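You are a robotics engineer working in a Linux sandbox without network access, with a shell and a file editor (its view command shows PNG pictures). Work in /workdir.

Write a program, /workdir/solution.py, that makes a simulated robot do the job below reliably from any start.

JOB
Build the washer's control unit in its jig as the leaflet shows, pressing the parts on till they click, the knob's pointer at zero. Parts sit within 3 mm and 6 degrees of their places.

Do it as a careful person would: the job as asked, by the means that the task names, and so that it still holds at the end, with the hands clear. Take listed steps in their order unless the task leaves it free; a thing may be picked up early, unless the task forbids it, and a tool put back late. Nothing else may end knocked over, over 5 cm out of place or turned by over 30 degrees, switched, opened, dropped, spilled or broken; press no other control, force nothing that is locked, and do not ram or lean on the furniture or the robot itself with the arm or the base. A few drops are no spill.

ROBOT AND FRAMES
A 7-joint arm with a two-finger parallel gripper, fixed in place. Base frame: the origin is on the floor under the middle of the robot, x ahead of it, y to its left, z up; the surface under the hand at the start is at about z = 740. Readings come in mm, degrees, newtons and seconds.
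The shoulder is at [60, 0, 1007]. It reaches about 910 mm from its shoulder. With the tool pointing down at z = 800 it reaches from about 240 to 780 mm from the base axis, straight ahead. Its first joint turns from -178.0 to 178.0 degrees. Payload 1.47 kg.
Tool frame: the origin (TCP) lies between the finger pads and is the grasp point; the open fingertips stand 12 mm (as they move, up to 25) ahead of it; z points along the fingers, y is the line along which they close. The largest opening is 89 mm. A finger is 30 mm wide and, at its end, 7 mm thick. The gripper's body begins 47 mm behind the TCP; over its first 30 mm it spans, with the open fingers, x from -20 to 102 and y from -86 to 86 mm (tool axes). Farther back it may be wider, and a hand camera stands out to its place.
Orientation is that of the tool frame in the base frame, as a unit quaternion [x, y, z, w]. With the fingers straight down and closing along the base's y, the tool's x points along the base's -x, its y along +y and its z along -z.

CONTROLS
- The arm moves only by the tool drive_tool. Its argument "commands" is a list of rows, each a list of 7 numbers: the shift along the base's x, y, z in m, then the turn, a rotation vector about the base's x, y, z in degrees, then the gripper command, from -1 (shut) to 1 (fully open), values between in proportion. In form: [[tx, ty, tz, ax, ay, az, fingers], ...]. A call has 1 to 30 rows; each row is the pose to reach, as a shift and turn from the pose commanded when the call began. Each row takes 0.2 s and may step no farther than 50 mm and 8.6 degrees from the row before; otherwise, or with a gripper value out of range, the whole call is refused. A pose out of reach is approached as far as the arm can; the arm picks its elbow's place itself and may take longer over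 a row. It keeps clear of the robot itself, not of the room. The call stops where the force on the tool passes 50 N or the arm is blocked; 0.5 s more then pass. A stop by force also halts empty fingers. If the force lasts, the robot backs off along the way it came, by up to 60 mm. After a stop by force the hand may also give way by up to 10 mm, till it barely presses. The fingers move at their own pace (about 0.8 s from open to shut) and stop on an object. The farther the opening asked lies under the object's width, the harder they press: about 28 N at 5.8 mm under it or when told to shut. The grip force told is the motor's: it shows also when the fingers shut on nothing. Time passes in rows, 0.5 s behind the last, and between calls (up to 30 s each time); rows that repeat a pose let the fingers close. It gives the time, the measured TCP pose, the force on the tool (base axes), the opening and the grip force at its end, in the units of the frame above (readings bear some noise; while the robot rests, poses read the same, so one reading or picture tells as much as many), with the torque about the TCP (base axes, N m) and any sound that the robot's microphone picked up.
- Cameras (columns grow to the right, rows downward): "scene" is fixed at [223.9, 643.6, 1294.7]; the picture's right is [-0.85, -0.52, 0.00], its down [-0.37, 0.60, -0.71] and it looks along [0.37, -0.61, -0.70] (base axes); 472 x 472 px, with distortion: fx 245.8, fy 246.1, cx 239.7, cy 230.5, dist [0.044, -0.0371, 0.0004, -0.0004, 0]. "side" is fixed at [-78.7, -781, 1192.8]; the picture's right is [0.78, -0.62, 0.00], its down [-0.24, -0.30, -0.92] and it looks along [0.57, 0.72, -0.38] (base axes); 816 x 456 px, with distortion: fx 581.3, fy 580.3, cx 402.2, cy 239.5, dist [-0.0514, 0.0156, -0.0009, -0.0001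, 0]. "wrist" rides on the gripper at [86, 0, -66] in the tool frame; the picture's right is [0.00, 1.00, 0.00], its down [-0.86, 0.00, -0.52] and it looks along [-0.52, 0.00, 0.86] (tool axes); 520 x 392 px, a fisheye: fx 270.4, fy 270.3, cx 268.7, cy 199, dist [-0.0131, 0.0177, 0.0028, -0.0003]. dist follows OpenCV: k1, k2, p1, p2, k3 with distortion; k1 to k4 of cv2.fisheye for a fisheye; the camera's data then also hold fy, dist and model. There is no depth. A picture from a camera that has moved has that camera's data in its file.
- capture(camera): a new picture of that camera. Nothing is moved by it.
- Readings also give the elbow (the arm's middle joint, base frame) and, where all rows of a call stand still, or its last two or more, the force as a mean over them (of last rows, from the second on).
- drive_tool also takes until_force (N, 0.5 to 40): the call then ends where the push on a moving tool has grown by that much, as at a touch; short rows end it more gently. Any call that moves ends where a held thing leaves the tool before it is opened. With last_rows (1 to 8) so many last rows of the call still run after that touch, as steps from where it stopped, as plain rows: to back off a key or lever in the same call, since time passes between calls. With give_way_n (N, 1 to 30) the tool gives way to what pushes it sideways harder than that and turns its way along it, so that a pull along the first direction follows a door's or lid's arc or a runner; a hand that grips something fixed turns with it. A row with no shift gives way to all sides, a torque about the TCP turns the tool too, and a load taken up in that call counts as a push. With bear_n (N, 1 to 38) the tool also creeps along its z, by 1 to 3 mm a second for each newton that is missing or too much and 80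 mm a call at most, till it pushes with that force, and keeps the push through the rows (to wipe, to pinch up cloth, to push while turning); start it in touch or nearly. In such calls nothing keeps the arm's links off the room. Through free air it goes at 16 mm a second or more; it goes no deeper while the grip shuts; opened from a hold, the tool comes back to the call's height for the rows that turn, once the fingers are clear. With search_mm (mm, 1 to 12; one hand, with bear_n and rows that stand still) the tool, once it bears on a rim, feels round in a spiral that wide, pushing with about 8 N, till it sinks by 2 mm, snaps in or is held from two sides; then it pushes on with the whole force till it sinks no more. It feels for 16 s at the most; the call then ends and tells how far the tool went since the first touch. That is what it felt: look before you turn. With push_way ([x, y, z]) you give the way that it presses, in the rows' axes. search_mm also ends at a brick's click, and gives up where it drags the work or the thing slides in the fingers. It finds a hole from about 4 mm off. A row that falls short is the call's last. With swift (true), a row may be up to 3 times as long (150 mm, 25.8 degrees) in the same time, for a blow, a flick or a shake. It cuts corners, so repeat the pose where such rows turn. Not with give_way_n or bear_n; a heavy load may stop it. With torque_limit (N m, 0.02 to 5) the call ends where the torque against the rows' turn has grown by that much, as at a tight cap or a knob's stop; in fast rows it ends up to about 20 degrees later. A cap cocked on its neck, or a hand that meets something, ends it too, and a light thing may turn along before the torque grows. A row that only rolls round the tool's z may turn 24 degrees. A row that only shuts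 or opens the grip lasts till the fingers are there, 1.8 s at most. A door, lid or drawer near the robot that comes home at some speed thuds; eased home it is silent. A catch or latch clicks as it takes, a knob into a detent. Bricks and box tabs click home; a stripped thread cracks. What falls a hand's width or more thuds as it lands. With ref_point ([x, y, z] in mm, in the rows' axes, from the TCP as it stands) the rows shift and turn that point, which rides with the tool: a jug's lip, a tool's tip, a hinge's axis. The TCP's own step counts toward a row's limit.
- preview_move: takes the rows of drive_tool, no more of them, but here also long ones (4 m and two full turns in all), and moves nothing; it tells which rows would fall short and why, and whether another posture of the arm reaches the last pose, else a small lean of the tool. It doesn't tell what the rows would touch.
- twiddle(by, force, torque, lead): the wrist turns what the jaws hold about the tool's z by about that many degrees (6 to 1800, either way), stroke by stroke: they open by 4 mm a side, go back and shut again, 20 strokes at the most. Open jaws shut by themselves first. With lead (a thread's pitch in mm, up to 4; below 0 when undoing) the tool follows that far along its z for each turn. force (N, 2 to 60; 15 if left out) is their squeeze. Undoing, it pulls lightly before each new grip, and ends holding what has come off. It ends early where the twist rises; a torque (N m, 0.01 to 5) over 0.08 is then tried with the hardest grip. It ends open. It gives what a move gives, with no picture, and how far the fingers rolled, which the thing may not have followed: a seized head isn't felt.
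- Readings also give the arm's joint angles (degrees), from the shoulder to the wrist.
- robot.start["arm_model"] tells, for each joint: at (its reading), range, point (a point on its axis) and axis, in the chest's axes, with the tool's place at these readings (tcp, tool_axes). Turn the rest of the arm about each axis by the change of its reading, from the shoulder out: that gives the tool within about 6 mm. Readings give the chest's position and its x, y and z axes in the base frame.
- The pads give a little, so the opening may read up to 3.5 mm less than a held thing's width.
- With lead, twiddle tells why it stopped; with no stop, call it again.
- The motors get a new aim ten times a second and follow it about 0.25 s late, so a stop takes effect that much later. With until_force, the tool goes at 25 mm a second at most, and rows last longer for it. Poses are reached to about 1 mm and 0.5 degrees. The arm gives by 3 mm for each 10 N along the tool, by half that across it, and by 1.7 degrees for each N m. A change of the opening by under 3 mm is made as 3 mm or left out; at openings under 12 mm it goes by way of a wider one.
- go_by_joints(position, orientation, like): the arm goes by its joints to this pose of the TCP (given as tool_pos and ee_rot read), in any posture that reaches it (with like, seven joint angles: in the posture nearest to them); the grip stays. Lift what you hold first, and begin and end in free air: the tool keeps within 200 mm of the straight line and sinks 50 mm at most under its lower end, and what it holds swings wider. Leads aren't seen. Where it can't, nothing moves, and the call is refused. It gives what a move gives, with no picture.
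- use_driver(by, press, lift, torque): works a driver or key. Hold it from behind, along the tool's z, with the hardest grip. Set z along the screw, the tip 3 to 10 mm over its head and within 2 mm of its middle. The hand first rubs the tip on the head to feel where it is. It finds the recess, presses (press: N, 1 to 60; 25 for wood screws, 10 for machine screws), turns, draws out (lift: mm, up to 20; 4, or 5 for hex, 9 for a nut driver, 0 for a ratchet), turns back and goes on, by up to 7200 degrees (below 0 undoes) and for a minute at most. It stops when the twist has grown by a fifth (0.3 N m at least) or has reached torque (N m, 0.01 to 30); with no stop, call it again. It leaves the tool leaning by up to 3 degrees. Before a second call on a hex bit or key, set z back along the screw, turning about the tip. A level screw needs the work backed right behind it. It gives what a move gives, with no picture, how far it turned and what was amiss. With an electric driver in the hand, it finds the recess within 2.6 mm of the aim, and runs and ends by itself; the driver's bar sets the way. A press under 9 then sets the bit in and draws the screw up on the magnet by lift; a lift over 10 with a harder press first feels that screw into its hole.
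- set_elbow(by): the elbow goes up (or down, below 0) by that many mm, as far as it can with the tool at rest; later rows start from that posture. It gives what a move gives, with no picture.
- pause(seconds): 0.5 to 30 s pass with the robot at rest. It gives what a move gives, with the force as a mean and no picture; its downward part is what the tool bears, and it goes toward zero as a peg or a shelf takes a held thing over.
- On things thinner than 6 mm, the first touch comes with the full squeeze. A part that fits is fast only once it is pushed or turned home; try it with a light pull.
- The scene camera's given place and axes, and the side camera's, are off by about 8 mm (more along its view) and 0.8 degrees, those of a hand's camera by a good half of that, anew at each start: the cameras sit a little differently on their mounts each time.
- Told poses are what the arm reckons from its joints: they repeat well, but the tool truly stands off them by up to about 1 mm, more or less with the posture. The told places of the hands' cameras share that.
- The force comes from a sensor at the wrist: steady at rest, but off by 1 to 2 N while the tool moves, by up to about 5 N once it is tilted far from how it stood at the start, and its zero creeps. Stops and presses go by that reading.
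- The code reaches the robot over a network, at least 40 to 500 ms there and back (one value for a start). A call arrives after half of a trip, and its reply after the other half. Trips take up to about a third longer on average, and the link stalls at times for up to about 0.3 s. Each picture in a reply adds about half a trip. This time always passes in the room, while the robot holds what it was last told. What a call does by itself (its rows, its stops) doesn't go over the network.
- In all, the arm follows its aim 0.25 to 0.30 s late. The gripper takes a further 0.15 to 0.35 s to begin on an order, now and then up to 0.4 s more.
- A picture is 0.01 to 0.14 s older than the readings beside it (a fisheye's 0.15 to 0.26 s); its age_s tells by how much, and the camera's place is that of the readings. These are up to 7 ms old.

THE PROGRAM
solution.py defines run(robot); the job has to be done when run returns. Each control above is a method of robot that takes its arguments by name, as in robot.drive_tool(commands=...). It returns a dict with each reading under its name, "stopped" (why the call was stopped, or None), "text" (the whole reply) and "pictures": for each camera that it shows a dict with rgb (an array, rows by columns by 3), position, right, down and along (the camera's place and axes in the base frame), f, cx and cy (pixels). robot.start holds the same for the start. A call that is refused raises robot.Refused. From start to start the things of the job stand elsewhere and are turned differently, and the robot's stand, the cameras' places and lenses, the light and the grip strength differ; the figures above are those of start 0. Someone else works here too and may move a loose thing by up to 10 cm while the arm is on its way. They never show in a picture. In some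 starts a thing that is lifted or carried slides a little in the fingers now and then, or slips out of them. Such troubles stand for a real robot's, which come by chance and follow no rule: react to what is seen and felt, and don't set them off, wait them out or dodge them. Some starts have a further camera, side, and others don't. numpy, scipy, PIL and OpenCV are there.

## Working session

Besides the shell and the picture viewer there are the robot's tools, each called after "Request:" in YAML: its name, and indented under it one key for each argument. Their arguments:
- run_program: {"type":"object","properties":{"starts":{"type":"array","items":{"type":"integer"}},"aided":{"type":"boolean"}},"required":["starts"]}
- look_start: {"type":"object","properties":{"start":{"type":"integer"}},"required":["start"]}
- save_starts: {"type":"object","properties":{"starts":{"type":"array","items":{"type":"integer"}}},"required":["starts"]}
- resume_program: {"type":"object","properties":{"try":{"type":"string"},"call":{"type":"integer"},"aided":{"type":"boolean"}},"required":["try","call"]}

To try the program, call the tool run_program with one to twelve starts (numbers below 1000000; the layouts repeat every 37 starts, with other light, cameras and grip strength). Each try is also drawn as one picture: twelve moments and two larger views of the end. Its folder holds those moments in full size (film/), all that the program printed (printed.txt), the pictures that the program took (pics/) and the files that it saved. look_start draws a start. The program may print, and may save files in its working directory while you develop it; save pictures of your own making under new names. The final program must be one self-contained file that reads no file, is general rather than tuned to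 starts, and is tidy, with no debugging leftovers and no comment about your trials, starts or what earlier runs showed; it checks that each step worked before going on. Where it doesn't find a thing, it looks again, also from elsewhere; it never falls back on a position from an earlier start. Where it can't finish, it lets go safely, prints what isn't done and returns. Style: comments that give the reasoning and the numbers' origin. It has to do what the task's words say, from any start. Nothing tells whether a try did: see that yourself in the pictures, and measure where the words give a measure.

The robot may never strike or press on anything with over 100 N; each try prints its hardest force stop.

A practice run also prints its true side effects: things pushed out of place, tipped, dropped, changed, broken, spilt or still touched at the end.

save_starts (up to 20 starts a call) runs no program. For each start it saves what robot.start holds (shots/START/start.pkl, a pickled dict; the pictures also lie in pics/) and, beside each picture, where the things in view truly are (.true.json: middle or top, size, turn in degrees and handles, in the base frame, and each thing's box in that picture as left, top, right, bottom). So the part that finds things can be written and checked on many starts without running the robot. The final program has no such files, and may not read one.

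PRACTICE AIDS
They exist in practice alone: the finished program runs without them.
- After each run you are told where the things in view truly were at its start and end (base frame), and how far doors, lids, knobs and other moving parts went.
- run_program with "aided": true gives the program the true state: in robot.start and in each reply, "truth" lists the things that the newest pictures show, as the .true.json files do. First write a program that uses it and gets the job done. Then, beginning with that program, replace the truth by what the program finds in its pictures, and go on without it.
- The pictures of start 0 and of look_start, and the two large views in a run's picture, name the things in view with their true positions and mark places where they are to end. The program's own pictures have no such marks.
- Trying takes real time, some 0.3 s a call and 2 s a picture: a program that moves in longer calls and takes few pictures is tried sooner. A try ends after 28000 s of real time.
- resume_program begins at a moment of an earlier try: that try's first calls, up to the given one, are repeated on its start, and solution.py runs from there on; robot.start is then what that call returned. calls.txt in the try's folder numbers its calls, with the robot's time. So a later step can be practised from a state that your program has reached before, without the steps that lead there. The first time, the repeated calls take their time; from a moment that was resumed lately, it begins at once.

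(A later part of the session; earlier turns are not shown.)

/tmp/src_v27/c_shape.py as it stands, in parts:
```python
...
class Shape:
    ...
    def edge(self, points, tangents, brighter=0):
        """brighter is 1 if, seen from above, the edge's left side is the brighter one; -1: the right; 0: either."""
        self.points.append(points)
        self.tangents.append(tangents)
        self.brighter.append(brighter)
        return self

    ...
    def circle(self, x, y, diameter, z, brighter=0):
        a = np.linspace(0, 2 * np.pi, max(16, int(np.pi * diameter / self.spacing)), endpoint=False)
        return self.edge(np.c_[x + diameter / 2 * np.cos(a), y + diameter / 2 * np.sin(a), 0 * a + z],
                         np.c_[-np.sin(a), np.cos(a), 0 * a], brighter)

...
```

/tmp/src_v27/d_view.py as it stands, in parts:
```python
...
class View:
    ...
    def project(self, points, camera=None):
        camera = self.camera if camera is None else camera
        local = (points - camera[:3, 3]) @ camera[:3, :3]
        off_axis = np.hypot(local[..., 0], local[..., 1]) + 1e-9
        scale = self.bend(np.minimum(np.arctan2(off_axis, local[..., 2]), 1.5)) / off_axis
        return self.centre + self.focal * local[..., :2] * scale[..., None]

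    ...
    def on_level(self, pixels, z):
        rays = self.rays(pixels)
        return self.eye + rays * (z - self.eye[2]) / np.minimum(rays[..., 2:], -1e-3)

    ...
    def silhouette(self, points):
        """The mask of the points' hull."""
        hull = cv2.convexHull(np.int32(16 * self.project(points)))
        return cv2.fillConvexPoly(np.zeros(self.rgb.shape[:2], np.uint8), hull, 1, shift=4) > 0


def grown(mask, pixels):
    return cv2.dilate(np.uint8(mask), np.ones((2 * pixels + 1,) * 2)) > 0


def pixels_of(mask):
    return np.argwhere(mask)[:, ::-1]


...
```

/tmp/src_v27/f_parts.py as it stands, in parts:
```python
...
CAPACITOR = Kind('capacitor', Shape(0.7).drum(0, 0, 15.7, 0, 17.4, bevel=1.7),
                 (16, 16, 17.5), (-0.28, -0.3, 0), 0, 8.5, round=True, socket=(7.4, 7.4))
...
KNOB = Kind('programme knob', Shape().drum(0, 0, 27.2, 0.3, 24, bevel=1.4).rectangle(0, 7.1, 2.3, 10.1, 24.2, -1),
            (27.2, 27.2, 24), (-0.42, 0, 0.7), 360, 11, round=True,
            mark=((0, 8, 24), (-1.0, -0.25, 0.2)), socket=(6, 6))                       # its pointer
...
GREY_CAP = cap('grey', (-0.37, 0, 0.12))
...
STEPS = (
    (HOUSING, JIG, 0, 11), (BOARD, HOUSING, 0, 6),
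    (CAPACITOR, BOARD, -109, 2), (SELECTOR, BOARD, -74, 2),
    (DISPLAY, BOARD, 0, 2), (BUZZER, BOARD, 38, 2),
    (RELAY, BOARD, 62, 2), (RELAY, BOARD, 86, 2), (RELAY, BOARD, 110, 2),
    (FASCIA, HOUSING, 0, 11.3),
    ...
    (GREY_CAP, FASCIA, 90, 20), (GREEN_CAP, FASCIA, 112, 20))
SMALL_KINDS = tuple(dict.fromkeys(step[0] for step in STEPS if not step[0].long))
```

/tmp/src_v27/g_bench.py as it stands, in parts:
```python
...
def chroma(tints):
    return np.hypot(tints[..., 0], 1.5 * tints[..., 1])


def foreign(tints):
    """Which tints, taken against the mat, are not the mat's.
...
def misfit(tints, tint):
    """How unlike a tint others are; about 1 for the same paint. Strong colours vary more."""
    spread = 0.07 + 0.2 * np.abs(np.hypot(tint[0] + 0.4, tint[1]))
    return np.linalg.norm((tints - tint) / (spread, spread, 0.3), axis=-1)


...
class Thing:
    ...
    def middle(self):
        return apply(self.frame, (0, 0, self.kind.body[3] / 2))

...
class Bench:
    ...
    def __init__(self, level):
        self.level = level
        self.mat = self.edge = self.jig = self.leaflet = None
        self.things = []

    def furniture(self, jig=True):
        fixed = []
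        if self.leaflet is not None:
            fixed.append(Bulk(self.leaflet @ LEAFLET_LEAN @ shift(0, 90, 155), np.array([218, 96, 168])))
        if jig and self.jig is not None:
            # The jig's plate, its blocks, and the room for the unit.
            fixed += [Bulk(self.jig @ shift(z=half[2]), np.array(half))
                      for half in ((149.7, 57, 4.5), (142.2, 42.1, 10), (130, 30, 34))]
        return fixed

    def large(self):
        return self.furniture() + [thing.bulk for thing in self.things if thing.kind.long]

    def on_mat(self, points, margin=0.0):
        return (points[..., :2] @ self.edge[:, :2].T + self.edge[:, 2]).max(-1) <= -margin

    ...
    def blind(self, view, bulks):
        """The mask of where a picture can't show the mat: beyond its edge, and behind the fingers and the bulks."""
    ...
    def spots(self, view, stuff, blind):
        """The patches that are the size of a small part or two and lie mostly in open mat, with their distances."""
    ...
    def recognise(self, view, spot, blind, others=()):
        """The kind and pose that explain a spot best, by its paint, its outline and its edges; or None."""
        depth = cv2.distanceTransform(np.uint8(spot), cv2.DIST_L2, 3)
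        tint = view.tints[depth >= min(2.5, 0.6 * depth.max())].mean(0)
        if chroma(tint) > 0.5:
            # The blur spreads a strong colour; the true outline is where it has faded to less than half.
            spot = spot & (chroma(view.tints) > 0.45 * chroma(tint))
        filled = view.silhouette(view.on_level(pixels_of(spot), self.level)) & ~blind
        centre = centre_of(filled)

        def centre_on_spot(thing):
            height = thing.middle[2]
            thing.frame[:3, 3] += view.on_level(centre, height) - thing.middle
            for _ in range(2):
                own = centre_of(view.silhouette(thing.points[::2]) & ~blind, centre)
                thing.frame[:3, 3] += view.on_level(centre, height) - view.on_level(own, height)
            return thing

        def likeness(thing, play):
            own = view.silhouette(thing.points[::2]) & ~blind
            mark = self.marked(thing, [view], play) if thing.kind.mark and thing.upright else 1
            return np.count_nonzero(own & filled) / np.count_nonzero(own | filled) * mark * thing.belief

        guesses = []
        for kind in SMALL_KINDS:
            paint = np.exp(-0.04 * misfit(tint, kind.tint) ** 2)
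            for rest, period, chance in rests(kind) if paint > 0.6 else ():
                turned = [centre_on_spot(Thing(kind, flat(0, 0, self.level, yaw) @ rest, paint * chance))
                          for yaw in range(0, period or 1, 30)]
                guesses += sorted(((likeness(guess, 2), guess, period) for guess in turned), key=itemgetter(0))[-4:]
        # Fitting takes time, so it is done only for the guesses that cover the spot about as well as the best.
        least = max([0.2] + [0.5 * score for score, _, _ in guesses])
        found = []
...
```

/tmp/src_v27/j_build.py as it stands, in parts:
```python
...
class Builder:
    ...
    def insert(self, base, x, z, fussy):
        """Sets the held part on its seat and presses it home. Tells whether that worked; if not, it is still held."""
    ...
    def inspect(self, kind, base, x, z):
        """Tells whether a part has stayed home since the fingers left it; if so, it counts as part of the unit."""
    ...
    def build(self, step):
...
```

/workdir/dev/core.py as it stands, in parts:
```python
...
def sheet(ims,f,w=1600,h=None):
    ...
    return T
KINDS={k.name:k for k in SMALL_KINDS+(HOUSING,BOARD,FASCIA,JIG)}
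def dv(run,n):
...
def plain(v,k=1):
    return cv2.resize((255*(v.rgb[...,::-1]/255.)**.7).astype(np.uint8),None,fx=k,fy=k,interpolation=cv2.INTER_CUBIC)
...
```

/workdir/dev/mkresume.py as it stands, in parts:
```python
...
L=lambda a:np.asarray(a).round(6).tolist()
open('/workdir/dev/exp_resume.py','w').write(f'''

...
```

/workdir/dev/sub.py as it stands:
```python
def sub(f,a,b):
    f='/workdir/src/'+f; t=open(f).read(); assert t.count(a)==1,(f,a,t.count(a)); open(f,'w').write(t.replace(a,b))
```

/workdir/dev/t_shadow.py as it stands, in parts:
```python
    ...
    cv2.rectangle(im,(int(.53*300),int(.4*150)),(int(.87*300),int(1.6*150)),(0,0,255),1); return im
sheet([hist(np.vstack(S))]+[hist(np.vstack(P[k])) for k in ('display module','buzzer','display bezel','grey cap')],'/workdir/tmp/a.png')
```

```bash
cd /workdir && sed -n 35,48p runs/035_start159/log.txt | cut -c1-260; cat > tmp/t159.py <<'E'
import sys; sys.path.insert(0,'/workdir/dev')
from core import *
run='035_start159'; p=(666,531,749)
ims=[]
for n in (29,30,31,54,55,56,79):
    v=dv(run,n); im=plain(v); c=v.project(np.array(p,float)); cv2.circle(im,tuple(c.round().astype(int).tolist()),22,(0,255,255),1)
    cv2.putText(im,str(n),(5,20),0,.7,(0,255,255),2); ims.append(im)
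    print(n,c,v.bench.on_mat(np.array(p,float)),(np.array(p[:2])@v.bench.edge[:,:2].T+v.bench.edge[:,2]).max(),[ (t.kind.name,t.frame[:2,3]) for t in v.things if t.kind is CAPACITOR])
sheet(ims,'/workdir/tmp/a.png',w=1600)
E
timeout 120 python3 tmp/t159.py
```

```text
 194.3 c125 v29 ===== capacitor -109
 209.6 c134 v32 looked round ()
 209.6 c134 v32 seen capacitor None None
 243.9 c168 v43 stock 16 (<buzzer [520.2 114.6] 0 b=0.44> <display bezel [452.4 292.5] -25 b=0.73> <relay [312.2 396.5] 52 b=0.68> <grey cap [461.1 530.3] 0 b=0.61> <dial ring [785.3 331.8] 0 b=0.69> <grey cap [606.6 455.4] 0 b=0.55> <red cap [597.8 313.7] 0 b
 243.9 c168 v43 !! REFUSED it found no way there; nothing moved [ 192.39 -306.49  989.46] [-66.58 -39.6    0.   151.48  -0.13  54.14   0.47] [-36.9  -9.4  -1.4 148.6  -3.   -2.4   2.8]
 287.3 c202 v54 stock 16 (<fascia [235.5 787.8] 116 b=0.64> <display module [579.3 201.4] -22 b=0.70> <buzzer [520.3 114.8] 0 b=0.51> <display bezel [452.2 293.4] 155 b=0.67> <grey cap [384.3 369.1] 0 b=0.62> <relay [311.1 395.8] 52 b=0.67> <capacitor [666.4 5
 314.1 c212 v57 looked round ()
 314.1 c212 v57 seen capacitor None None
 349.0 c246 v68 stock 16 (<buzzer [520.3 114.8] 0 b=0.51> <display bezel [452.2 293.4] 155 b=0.67> <grey cap [384.3 369.1] 0 b=0.62> <relay [311.1 395.8] 52 b=0.67> <dial ring [792.4 330.5] 0 b=0.56> <grey cap [606.7 456. ] 0 b=0.49> <relay [481.8 502.3] 137 b
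 349.0 c246 v68 !! REFUSED it found no way there; nothing moved [ 192.39 -306.49  989.46] [-66.58 -39.6    0.   151.48  -0.13  54.14   0.47] [-37.6  -9.2  -1.3 148.3  -6.9  -2.    6. ]
 394.4 c280 v79 stock 16 (<fascia [235.1 786.8] 116 b=0.62> <display module [579.5 201.7] -23 b=0.69> <buzzer [520.7 115. ] 0 b=0.55> <display bezel [452.6 293.4] -25 b=0.70> <grey cap [384.7 369.3] 0 b=0.58> <relay [311.5 395.9] 52 b=0.68> <capacitor [666.3 5
 415.0 c284 v80 refitted <capacitor [666.8 530.8] 0 b=0.50> 0.50
 415.0 c284 v80 seen capacitor <capacitor [666.8 530.8] 0 b=0.50> (<shift yaw -105 lean 36/0> ([[532.8 369.4 739.7]] [[532.8 369.4 739.7]]))
 422.3 c287 v80 gripped 15.60 16 28.00 [ 0.05 -0.2   0.21]
29 [423.66 297.49] True -213.11784264606138 [('capacitor', array([667.89, 532.51]))]
30 [264.12 182.91] True -213.11784264606138 [('capacitor', array([667.89, 532.51]))]
31 [269.13  92.77] True -213.11784264606138 []
54 [ -1.73 520.8 ] True -213.11784264606138 []
55 [264.09 180.29] True -213.11784264606138 [('capacitor', array([666.4, 531.3]))]
56 [268.66  92.  ] True -213.11784264606138 []
79 [  0.13 523.51] True -213.11784264606138 []
```

View /workdir/tmp/a.png

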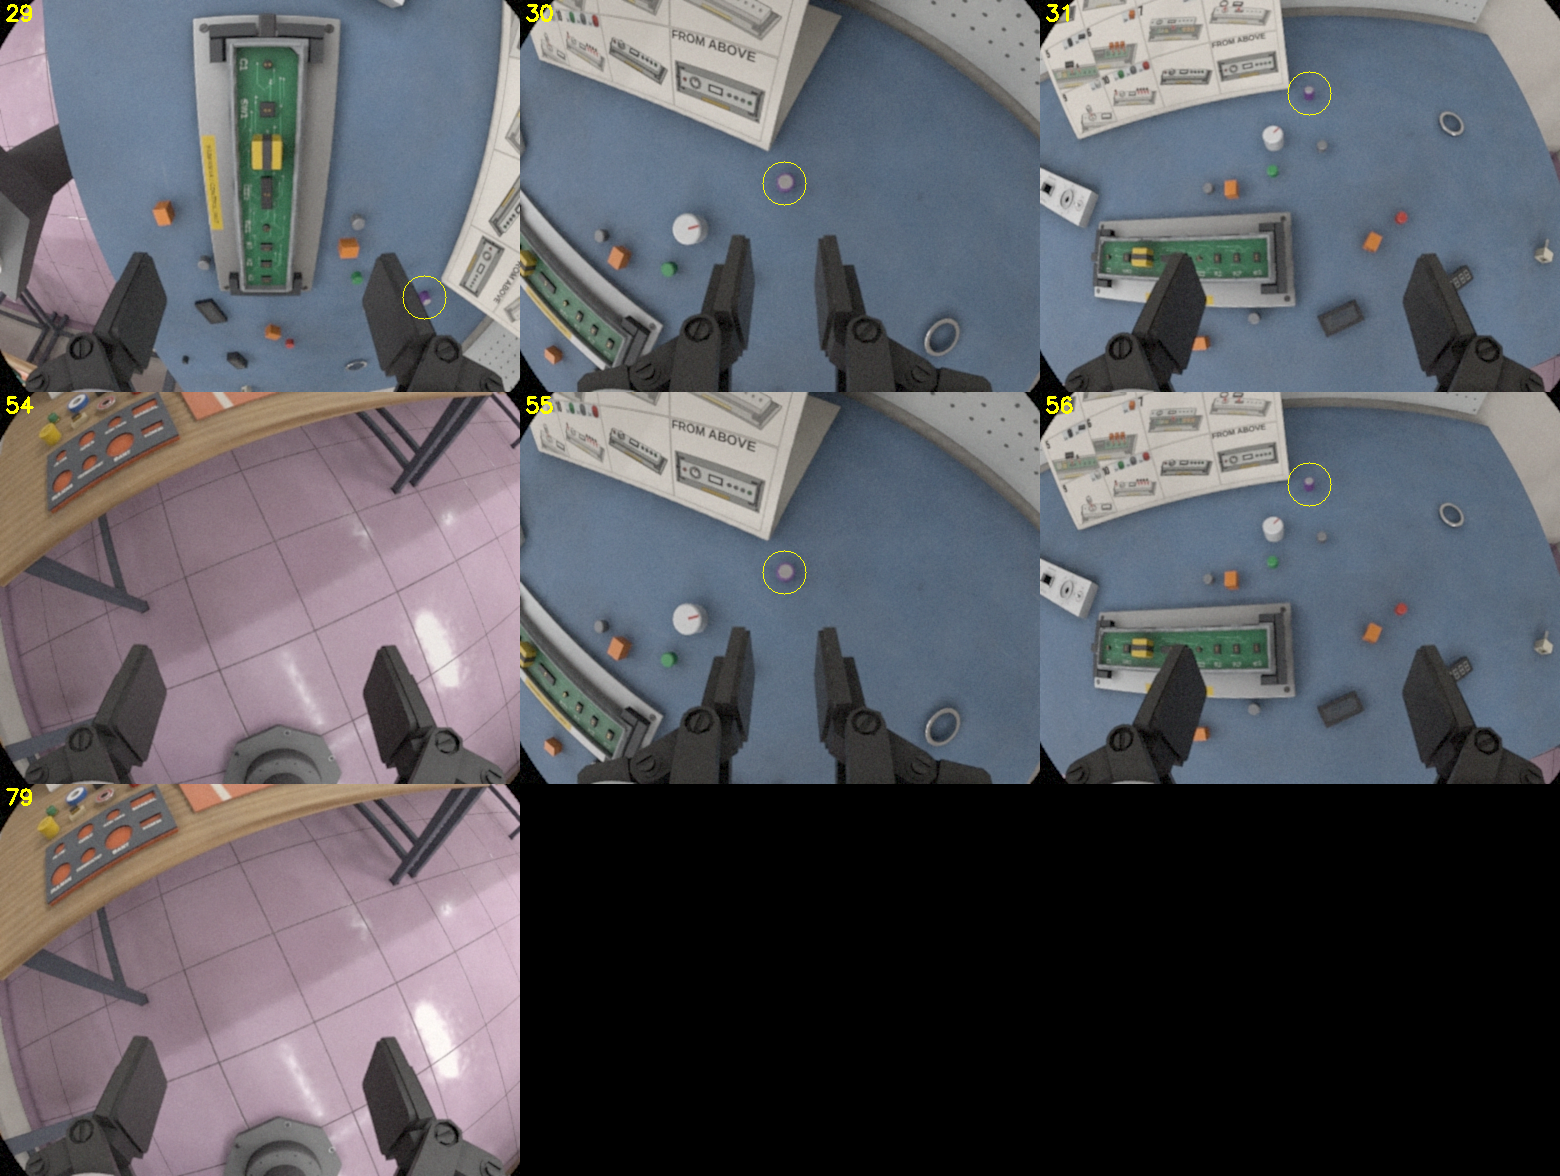

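```bash
cd /workdir && cat > tmp/t159.py <<'E'
import sys; sys.path.insert(0,'/workdir/dev')
from core import *
run='035_start159'; p=np.array((666,531,749.))
for n in (30,55,80):
    v=dv(run,n); b=v.bench
    print(n,'near',[(t.kind.name,t.frame[:2,3]) for t in dv(run,n+1).things if np.linalg.norm(t.frame[:2,3]-p[:2])<30])
    stuff=foreign(v.tints); blind=b.blind(v,b.large())
    c=v.project(p).round().astype(int)
    for spot,d in b.spots(v,stuff&~blind,blind):
        if spot[c[1],c[0]]:
            depth = cv2.distanceTransform(np.uint8(spot), cv2.DIST_L2, 3)
            tint = v.tints[depth >= min(2.5, 0.6 * depth.max())].mean(0)
            t=b.recognise(v,spot,blind)
            print(' ',d,tint,v.tints[spot].mean(0),np.percentile(v.tints[spot][:,1],[5,10,20,50]),t and (t.kind.name,t.belief,t.frame[2,2]),[(k.name,round(float(np.exp(-0.04*misfit(tint,k.tint)**2)),2)) for k in (CAPACITOR,GREY_CAP)])
E
timeout 120 python3 tmp/t159.py
```

```text
30 near [('grey cap', array([667.15, 532.18]))]
  244.18780826099476 [-0.39 -0.11  0.29] [-0.28 -0.15  0.14] [-0.31 -0.28 -0.24 -0.16] ('grey cap', np.float64(0.3944612767170662), np.float64(1.0)) [('capacitor', 0.87), ('grey cap', 0.9)]
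55 near [('grey cap', array([666.78, 531.61]))]
  244.12883371828426 [-0.38 -0.12  0.28] [-0.28 -0.15  0.13] [-0.31 -0.29 -0.25 -0.16] ('grey cap', np.float64(0.36731302203375016), np.float64(1.0)) [('capacitor', 0.88), ('grey cap', 0.89)]
80 near []
  244.01867360173276 [-0.37 -0.13  0.26] [-0.27 -0.15  0.12] [-0.33 -0.3  -0.25 -0.16] ('capacitor', np.float64(0.3522307033893773), np.float64(1.0)) [('capacitor', 0.89), ('grey cap', 0.88)]
```

```bash
cd /workdir && cat dev/debug.py | head -90; sed -n 1,30p dev/t_rest.py
```

```text
# ---- development only
import pickle as _pk, time as _time
np.set_printoptions(precision=2, suppress=True, linewidth=200)
_LOG = open('log.txt', 'w'); _VIEWS = []
def _fmt(w):
    if isinstance(w, (float, np.floating)): return f'{w:.2f}'
    if isinstance(w, Thing): return f'<{w.kind.name} {w.frame[:2,3].round(1)} {yaw_of(w.frame @ spin(y=0 if w.upright else -90)):.0f} {"" if w.upright else "LYING "}b={w.belief:.2f}>'
    if isinstance(w, Grasp): return f'<{w.use} yaw {heading(w.tool[:3,1])-90:.0f} lean {np.degrees(np.arcsin(w.tool[2,0])):.0f}/{np.degrees(np.arcsin(w.tool[2,1])):.0f}>'
    if isinstance(w, np.ndarray) and w.shape == (4, 4): return f'[{w[:3,3].round(1)}]'
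    if isinstance(w, (tuple, list)): return '(' + ' '.join(_fmt(x) for x in w) + ')'
    return str(w)
def _say(self, *words):
    print(f'{self.arm.reply["clock"]:6.1f} c{self.arm.calls} v{len(_VIEWS)-1}', *map(_fmt, words), file=_LOG, flush=True)
Builder.say = _say
Arm.calls = 0
_note, _look, _build, _run = Arm.note, Arm.look, Builder.build, run
_T0 = _time.time()
def _n(self, reply):
    self.calls += 1
    if _time.process_time() > 400 or _time.time() - _T0 > 2400:
        print('WATCHDOG', _time.process_time(), _time.time() - _T0, file=_LOG, flush=True); raise SystemExit('watchdog')
    heard = [l for l in reply['text'].splitlines() if l.startswith('heard') and 'snap' not in l]
    if heard or reply['stopped'] and 'changed by as much' not in reply['stopped']:
        print(f'{reply["clock"]:6.1f} c{self.calls} !!', reply['stopped'], heard, reply['grip_width'], file=_LOG, flush=True)
    return _note(self, reply)
def _l(self):
    self.calls += 1
    reply = self.robot.capture(camera='wrist'); picture = reply['pictures']['wrist']
    b = _B[0]
    if b.held and reply.get('truth'):
        c = b.carried(); mid = apply(c.frame, (-9.5 if c.kind is HOUSING else 0, 0, c.kind.size[2] / 2))
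        T = reply['truth']; T = T['things'] if isinstance(T, dict) else T
        t = min(T, key=lambda t: np.linalg.norm(np.array(t['centre']) - mid)) if T else None
        if t and np.linalg.norm(np.array(t['centre']) - mid) < 30:
            b.say('   truth in tool', t['name'], (np.array(t['centre']) - mid) @ self.tool[:3, :3], wrap(t.get('yaw', 0) - yaw_of(c.frame), c.kind.period or 1), t.get('tilt'))
    _VIEWS.append(dict(pic=picture, tool=self.tool, w=self.opening, mount=self.mount, level=b.bench.level, mat=b.bench.mat, truth=reply.get('truth'), leaflet=b.bench.leaflet, edge=b.bench.edge, done=list(_DONE),
                       held=b.held and (b.held.kind.name, b.held.frame.copy()), unit=[(t.kind.name, t.frame.copy()) for t in b.unit.values()],
                       things=[(t.kind.name, t.frame.copy()) for t in b.bench.things]))
    _pk.dump(_VIEWS[-1], open(f'v{len(_VIEWS)-1:03d}.pkl', 'wb'))
    return View(picture, self.tool, self.opening, self.mount)
def _b(self, step):
    self.say('=====', step[0].name, step[2])
    _build(self, step); _DONE.append(STEPS.index(step))
_DONE = []
_B = []
_init = Builder.__init__
def _i(self, robot):
    _init(self, robot); _B.append(self)
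Arm.note, Arm.look, Builder.build, Builder.__init__ = _n, _l, _b, _i
def run(robot):
    _go = robot.go_by_joints
    def go(**k):
        try: return _go(**k)
        except robot.Refused as e:
            _B[0].say('!! REFUSED', e, np.array(k['position']), np.array(k['like']), _B[0].arm.joints); raise
    robot.go_by_joints = go
    t = _time.time()
    _run(robot)
    _B[0].say('END', _time.time() - t, _time.process_time())
try:
    import resource as _res
    _res.setrlimit(_res.RLIMIT_CPU, (520, 530))
except Exception as _e:
    print('no rlimit', _e, file=_LOG)
"""How often is a fallen part's rest read rightly? t_rest.py PATTERN"""
import re,glob,pickle,sys,numpy as np,collections
C=collections.Counter(); cases=[]
for run in sorted(glob.glob('/workdir/runs/'+sys.argv[1])):
    L=open(run+'/log.txt').read().splitlines(); prev=''
    for l in L:
        m=re.search(r' v(\d+) (examined \d|seen [a-z ]+?) <([a-z ]+) \[(.*?)\] (-?\d+) (LYING )?b=([\d.]+)',l)
        if not m: continue
        n=int(m.group(1)); T=pickle.load(open(f'{run}/v{n:03d}.pkl','rb'))['truth']; T=T['things'] if isinstance(T,dict) else T
        xy=np.array(m.group(4).split(),float); t=min(T,key=lambda t:np.linalg.norm(np.array(t['centre'][:2])-xy))
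        if np.linalg.norm(np.array(t['centre'][:2])-xy)>15: continue
        tr='up' if t['tilt']<20 else 'inv' if t['tilt']>160 else 'side'
        key=(m.group(2).split()[0],m.group(3),tr,'LYING' if m.group(6) else 'up'); C[key]+=1
        if (tr=='up')!=(not m.group(6)): cases.append((run.split('/')[-1],n,m.group(2)[:4],tr,t['centre'],m.group(7)))
for k in sorted(C): print(k,C[k])
for c in cases: print(*c)
```

```bash
cd /workdir && cat > dev/t_spots.py <<'E'
"""Recognises every isolated spot in the logged views against the truth: t_spots.py PATTERN OUT [every]"""
import sys; sys.path.insert(0,'/workdir/dev')
from core import *
NAME={'purple capacitor':'capacitor','red button cap':'red cap','grey button cap':'grey cap','green button cap':'green cap'}
out=[]; every=int(sys.argv[3]) if len(sys.argv)>3 else 1
only=sys.argv[4].split(',') if len(sys.argv)>4 else None
for run in sorted(glob.glob('/workdir/runs/'+sys.argv[1])):
    run=run.split('/')[-1]; N=len(glob.glob(f'/workdir/runs/{run}/v*.pkl'))
    for n in range(16,N,every):
        v=dv(run,n); b=v.bench; T=v.d['truth']; T=T['things'] if isinstance(T,dict) else T
        if v.held or not T: continue
        T=[t for t in T if t['centre'][2]<757 and NAME.get(t['name'],t['name']) in [k.name for k in SMALL_KINDS]]
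        if only: T=[t for t in T if NAME.get(t['name'],t['name']) in only]
        if not T: continue
        stuff=foreign(v.tints); blind=b.blind(v,b.large())
        px=v.project(np.array([t['centre'] for t in T],float)).round().astype(int)
        for spot,d in b.spots(v,stuff&~blind,blind):
            g=grown(spot,2); hull=v.silhouette(v.on_level(pixels_of(spot),b.level))
            own=[t for t,c in zip(T,px) if 0<=c[0]<520 and 0<=c[1]<392 and hull[c[1],c[0]]]
            if len(own)!=1 or blind[g].any(): continue
            t=own[0]; green=v.tints[spot][:,1]
            ray=np.array(t['centre'])-v.eye
            out.append((run,n,NAME.get(t['name'],t['name']),t['tilt'],d,np.degrees(np.arccos(-ray[2]/np.linalg.norm(ray))),[(green<-x).mean() for x in (.14,.17,.2)],t['centre']))
pickle.dump(out,open(sys.argv[2],'wb')); print(len(out))
E
(timeout 500 python3 dev/t_spots.py '035_*' tmp/s35.pkl 2 &  timeout 500 python3 dev/t_spots.py '034_*' tmp/s34.pkl 2; wait)
python3 - <<'E'
import pickle,numpy as np,collections
np.set_printoptions(precision=2,suppress=True)
O=pickle.load(open('/workdir/tmp/s35.pkl','rb'))+pickle.load(open('/workdir/tmp/s34.pkl','rb'))
G=collections.defaultdict(list)
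for o in O: G[o[2]].append(o[6])
for k,a in G.items():
    a=np.array(a); print(k,len(a),*[np.percentile(a[:,i],[0,1,50,99,100]) for i in range(3)])
E
```

```text
1017
1159
relay 442 [0.   0.   0.   0.03 0.05] [0.   0.   0.   0.   0.02] [0.   0.   0.   0.   0.01]
grey cap 624 [0. 0. 0. 0. 0.] [0. 0. 0. 0. 0.] [0. 0. 0. 0. 0.]
selector switch 87 [0. 0. 0. 0. 0.] [0. 0. 0. 0. 0.] [0. 0. 0. 0. 0.]
buzzer 115 [0.   0.   0.   0.   0.01] [0. 0. 0. 0. 0.] [0. 0. 0. 0. 0.]
programme knob 186 [0.   0.   0.01 0.03 0.04] [0.   0.   0.   0.03 0.04] [0.   0.   0.   0.02 0.03]
red cap 273 [0.62 0.65 0.81 0.9  0.93] [0.48 0.59 0.77 0.86 0.9 ] [0.37 0.53 0.72 0.83 0.88]
capacitor 69 [0.41 0.44 0.58 0.74 0.76] [0.33 0.36 0.51 0.67 0.68] [0.26 0.29 0.45 0.6  0.61]
dial ring 155 [0. 0. 0. 0. 0.] [0. 0. 0. 0. 0.] [0. 0. 0. 0. 0.]
display bezel 148 [0.   0.   0.   0.01 0.01] [0.   0.   0.   0.   0.01] [0. 0. 0. 0. 0.]
display module 77 [0.   0.   0.   0.   0.01] [0. 0. 0. 0. 0.] [0. 0. 0. 0. 0.]
```

```bash
cd /workdir && python3 - <<'E'
import sys; sys.path.insert(0,'dev')
from sub import sub
sub('g_bench.py','''        if chroma(tint) > 0.5:
            # The blur spreads a strong colour; the true outline is where it has faded to less than half.
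            spot = spot & (chroma(view.tints) > 0.45 * chroma(tint))
''','''        purple = spot & (view.tints[..., 1] < -0.2)
        if chroma(tint) > 0.5:
            # The blur spreads a strong colour; the true outline is where it has faded to less than half.
            spot = spot & (chroma(view.tints) > 0.45 * chroma(tint))
        elif purple.sum() > 0.15 * spot.sum():
            # From above, the capacitor's grey lid looks like a cap; but its sleeve is still a quarter of the spot.
            tint = view.tints[purple].mean(0)
''')
E
python3 - <<'E'
s=open('/workdir/dev/t_spots.py').read()
s=s.replace("t['centre']))\n","t['centre'],(lambda r:r and (r.kind.name,float(r.belief),float(r.frame[2,2]),float(np.linalg.norm(r.middle[:2]-t['centre'][:2]))))(b.recognise(v,spot,blind))))\n")
open('/workdir/dev/t_spots.py','w').write(s)
E
timeout 60 python3 tmp/t159.py
(timeout 550 python3 dev/t_spots.py '035_*' tmp/s35.pkl 2 &  timeout 550 python3 dev/t_spots.py '034_*' tmp/s34.pkl 2; wait)
cat > dev/t_conf.py <<'E'
import pickle,numpy as np,collections,sys
O=sum((pickle.load(open(f,'rb')) for f in sys.argv[1:]),[])
C=collections.Counter(); bad=[]
for o in O:
    r=o[8]; up=o[3]<20
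    res='none' if r is None else 'as '+r[0] if r[0]!=o[2] else 'rest' if (r[2]>.9)!=up and o[2]!='dial ring' else 'ok'
    C[(o[2],'near' if o[4]<300 else 'far',res)]+=1
    if res!='ok' and o[4]<300: bad.append((o[0],o[1],o[2],o[3],round(o[4]),round(o[5]),res,r and round(r[1],2)))
for k in sorted(C): print(k,C[k])
for b in bad[:40]: print(*b)
E
python3 dev/t_conf.py tmp/s35.pkl tmp/s34.pkl
```

```text
30 near [('grey cap', array([667.15, 532.18]))]
  244.18780826099476 [-0.39 -0.11  0.29] [-0.28 -0.15  0.14] [-0.31 -0.28 -0.24 -0.16] ('capacitor', np.float64(0.41421177318284275), np.float64(1.0)) [('capacitor', 0.87), ('grey cap', 0.9)]
55 near [('grey cap', array([666.78, 531.61]))]
  244.12883371828426 [-0.38 -0.12  0.28] [-0.28 -0.15  0.13] [-0.31 -0.29 -0.25 -0.16] ('capacitor', np.float64(0.3763922461399658), np.float64(1.0)) [('capacitor', 0.88), ('grey cap', 0.89)]
80 near []
  244.01867360173276 [-0.37 -0.13  0.26] [-0.27 -0.15  0.12] [-0.33 -0.3  -0.25 -0.16] ('capacitor', np.float64(0.38392385966543346), np.float64(1.0)) [('capacitor', 0.89), ('grey cap', 0.88)]
1017
1159
('buzzer', 'far', 'none') 1
('buzzer', 'far', 'ok') 36
('buzzer', 'far', 'rest') 18
('buzzer', 'near', 'ok') 60
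('capacitor', 'far', 'none') 1
('capacitor', 'far', 'ok') 24
('capacitor', 'near', 'none') 2
('capacitor', 'near', 'ok') 42
('dial ring', 'far', 'as programme knob') 2
('dial ring', 'far', 'ok') 56
('dial ring', 'near', 'ok') 97
('display bezel', 'far', 'as selector switch') 1
('display bezel', 'far', 'ok') 78
('display bezel', 'far', 'rest') 3
('display bezel', 'near', 'none') 1
('display bezel', 'near', 'ok') 62
('display bezel', 'near', 'rest') 3
('display module', 'far', 'ok') 36
('display module', 'near', 'ok') 41
('grey cap', 'far', 'as buzzer') 1
('grey cap', 'far', 'ok') 248
('grey cap', 'near', 'ok') 374
('grey cap', 'near', 'rest') 1
('programme knob', 'far', 'as selector switch') 15
('programme knob', 'far', 'ok') 51
('programme knob', 'far', 'rest') 7
('programme knob', 'near', 'ok') 113
('red cap', 'far', 'ok') 116
('red cap', 'far', 'rest') 5
('red cap', 'near', 'ok') 149
('red cap', 'near', 'rest') 3
('relay', 'far', 'ok') 174
('relay', 'near', 'ok') 268
('selector switch', 'far', 'ok') 26
('selector switch', 'near', 'ok') 61
035_start150 78 red cap 0 267 36 rest 0.63
035_start155 28 display bezel 0 279 40 rest 0.47
035_start158 30 red cap 0 258 29 rest 0.73
035_start159 92 red cap 0 256 38 rest 0.71
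034_start126 30 capacitor 0 288 41 none None
034_start126 66 display bezel 0 282 44 rest 0.55
034_start127 22 capacitor 0 270 38 none None
034_start127 94 grey cap 86 256 21 rest 0.51
034_start134 42 display bezel 0 281 56 none None
034_start134 48 display bezel 0 297 46 rest 0.57
```

```bash
cd /workdir && for r in runs/02[5-8]_* runs/03[45]_*; do [ -f $r/log.txt ] && awk -v r=${r##*/} '/=====/{s=$5" "$6} / stock /{n++; if(n>1) c[s]++} END{for(k in c) print r, k, c[k]}' $r/log.txt; done; grep -B3 -A3 -m2 " stock " runs/035_start157/log.txt | cut -c1-700 | tail -8;  grep -m1 " stock " runs/035_start157/log.txt | cut -c1-1200
```

```text
026_start100 fascia 0 4
026_start98 grey cap 3
028_start113 grey cap 3
028_start120 capacitor -109 1
028_start124 capacitor -109 1
035_start155 selector switch 1
035_start157 capacitor -109 2
035_start159 capacitor -109 4
--
 199.2 c110 v27 base housing ([0.32 0.53] 0.04 0.58) ([-0.16  1.02] -0.02 0.48)
 199.2 c110 v27 base circuit board ([0.03 1.03] -0.12 0.68) ([-0.03  1.44] -0.19 0.45)
 199.2 c110 v27 ===== capacitor -109
 243.0 c143 v38 stock 16 (<buzzer [ 528.6 -290. ] 0 b=0.49> <red cap [ 374.6 -342.6] 0 b=0.60> <relay [ 437.7 -247.9] 19 b=0.83> <grey cap [ 463.7 -169.6] 0 b=0.57> <display module [ 332.1 -159.6] 108 b=0.58> <dial ring [305.5 -63.9] 0 b=0.53> <relay [594.6 -24. ] 45 b=0.71> <grey cap [536.1 -97.1] 0 b=0.63> <green cap [471.6 -41.1] 0 b=0.65> <grey cap [457.9 -82.7] 0 b=0.46> <grey cap [286.8  30.8] 0 b=0.56> <display bezel [ 693.2 -174.6] 52 b=0.65> <programme knob [619.  -85.3] -63 LYING b=0.52> <selector switch [588.7 116.2] -82 LYING b=0.61> <relay [579.7 157.5] 68 b=0.63> <fascia [681.1 479.3] 63 b=0.47>)
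 289.7 c176 v49 stock 16 (<fascia [682.7 479.2] 63 b=0.50> <red cap [ 373.8 -341.7] 0 b=0.63> <display module [ 331.7 -158.8] 107 b=0.52> <relay [ 438.4 -248.5] 19 b=0.60> <grey cap [535.3 -97.7] 0 b=0.57> <grey cap [ 464.3 -169.7] 0 b=0.57> <capacitor [456.9 -83.2] 0 b=0.54> <green cap [471.5 -41.1] 0 b=0.73> <dial ring [306.1 -64.5] 0 b=0.62> <grey cap [286.6  31.3] 0 b=0.61> <selector switch [587.8 117.1] -83 LYING b=0.61> <relay [594.9 -24.3] 49 b=0.58> <relay [579.  158.2] 67 b=0.71> <display bezel [ 692.4 -173.9] 52 b=0.59> <programme knob [618.4 -84.8] -47 b=0.45> <buzzer [ 528.6 -291.4] 0 b=0.47>)
 307.8 c179 v50 seen capacitor <capacitor [457.3 -84. ] 0 b=0.44> (<seat yaw -195 lean 0/0> None)
 316.8 c182 v50 gripped 16.00 16 28.00 [ 0.24 -0.48 -0.05]
  81.0 c55 v15 stock 18 (<fascia [681.  478.6] 63 b=0.57> <circuit board [446.7 473.9] -91 b=0.82> <housing [321.8 515. ] -104 b=0.49> <buzzer [ 528.6 -290. ] 0 b=0.49> <red cap [ 374.6 -342.6] 0 b=0.60> <relay [ 437.7 -247.9] 19 b=0.83> <grey cap [ 463.7 -169.6] 0 b=0.57> <display module [ 332.1 -159.6] 108 b=0.58> <dial ring [305.5 -63.9] 0 b=0.53> <relay [594.6 -24. ] 45 b=0.71> <grey cap [536.1 -97.1] 0 b=0.63> <green cap [471.6 -41.1] 0 b=0.65> <grey cap [457.9 -82.7] 0 b=0.46> <grey cap [286.8  30.8] 0 b=0.56> <display bezel [ 693.2 -174.6] 52 b=0.65> <programme knob [619.  -85.3] -63 LYING b=0.52> <selector switch [588.7 116.2] -82 LYING b=0.61> <relay [579.7 157.5] 68 b=0.63>)
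```

```bash
cd /workdir && grep -n "SMALL_KINDS" src/*.py dev/core.py && python3 - <<'E'
import sys; sys.path.insert(0,'dev')
from sub import sub
sub('f_parts.py','''
SMALL_KINDS = tuple(dict.fromkeys(step[0] for step in STEPS if not step[0].long))''','')
sub('g_bench.py','''        self.things = []

    def furniture''','''        self.things = []
        self.unfitted = [step[0] for step in STEPS]

    def strike_off(self, kind):
        """Notes that a part has been fitted. If it was the last of its kind, what still passes for one is mistaken."""
        self.unfitted.remove(kind)
        for thing in self.things:
            if thing.kind not in self.unfitted:
                thing.belief, thing.distance = 0.0, np.inf

    def furniture''')
sub('g_bench.py','''        for kind in SMALL_KINDS:''','''        for kind in dict.fromkeys(kind for kind in self.unfitted if not kind.long):''')
E
sed -i 's/^KINDS={k.name:k for k in SMALL_KINDS/SMALL_KINDS=tuple(dict.fromkeys(s[0] for s in STEPS if not s[0].long))\nKINDS={k.name:k for k in SMALL_KINDS/' dev/core.py
sed -n '/def build/,$p' src/j_build.py
```

```text
src/f_parts.py:134:SMALL_KINDS = tuple(dict.fromkeys(step[0] for step in STEPS if not step[0].long))
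src/g_bench.py:299:        for kind in SMALL_KINDS:
dev/core.py:46:KINDS={k.name:k for k in SMALL_KINDS+(HOUSING,BOARD,FASCIA,JIG)}
    def build(self, step):
        kind, onto, x, z = step
        base, lost = self.unit[onto], None
        for attempt in range(10):
            try:
                if lost:
                    self.recover(lost.kind, lost.middle)
                self.fetch(kind)
                lost = None
                # A part that looks out of place is taken anew; if it keeps looking so, it is tried all the same.
                if not self.insert(base, x, z, fussy=attempt % 3 < 2):
                    thing = self.put_back()
                    # Upside down, the ring slips right over its rim and meets no catch.
                    if kind is RING and kind in self.tumbled and self.sank:
                        thing.frame = thing.overturned()
                    self.tumbled.add(kind)
                    if not self.refit_base(self.view_along(self.bench.jig), base):
                        raise Stuck(f'the {onto.name} has left its place')
                elif self.inspect(kind, base, x, z):
                    if kind is KNOB:
                        self.zero_knob(base.frame @ shift(x, 0, z))
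                    return
                else:
                    lost = Thing(kind, base.frame @ shift(x, 0, z))
            except Dropped:
                lost, self.held = self.carried(), None
                self.say('DROPPED', lost.middle, apply(inverse(self.bench.jig), lost.middle), self.arm.opening)
                self.empty_hand(lost.middle)
        raise Stuck(f'the {kind.name} did not go home')

    def withdraw(self):
        """Leaves nothing in the hand, and the hand clear of everything."""
        if self.held:
            with suppress(Dropped):
                self.put_back()
        self.rise()


def run(robot):
    builder, done = Builder(robot), 0
    try:
        builder.survey()
        for step in STEPS:
            builder.build(step)
            done += 1
    except Exception as trouble:        # whatever it was, the hand still has to be cleared
        builder.say('NOTE', __import__('traceback').format_exc())
        print(f'Stopped: {trouble}. Not fitted:', ', '.join(step[0].name for step in STEPS[done:]))
    with suppress(robot.Refused):
        builder.withdraw()
```

```bash
cd /workdir && python3 - <<'E'
import sys; sys.path.insert(0,'dev')
from sub import sub
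sub('j_build.py','''                elif self.inspect(kind, base, x, z):
                    if kind is KNOB:''','''                elif self.inspect(kind, base, x, z):
                    self.bench.strike_off(kind)
                    if kind is KNOB:''')
sub('j_build.py','''    builder, done = Builder(robot), 0
''','''    builder = Builder(robot)
''')
sub('j_build.py','''            builder.build(step)
            done += 1
''','''            builder.build(step)
''')
sub('j_build.py','''', '.join(step[0].name for step in STEPS[done:]))''','''', '.join(kind.name for kind in builder.bench.unfitted))''')
E
python3 dev/tidy.py && dev/mk.sh dev/debug.py && timeout 60 python3 tmp/t159.py | cut -c1-160
```

```text
unused run
unused attributes set()
2189 lines
30 near [('grey cap', array([667.15, 532.18]))]
  244.18780826099476 [-0.39 -0.11  0.29] [-0.28 -0.15  0.14] [-0.31 -0.28 -0.24 -0.16] ('capacitor', np.float64(0.41421177318284275), np.float64(1.0)) [('capaci
55 near [('grey cap', array([666.78, 531.61]))]
  244.12883371828426 [-0.38 -0.12  0.28] [-0.28 -0.15  0.13] [-0.31 -0.29 -0.25 -0.16] ('capacitor', np.float64(0.3763922461399658), np.float64(1.0)) [('capacit
80 near []
  244.01867360173276 [-0.37 -0.13  0.26] [-0.27 -0.15  0.12] [-0.33 -0.3  -0.25 -0.16] ('capacitor', np.float64(0.38392385966543346), np.float64(1.0)) [('capaci
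```

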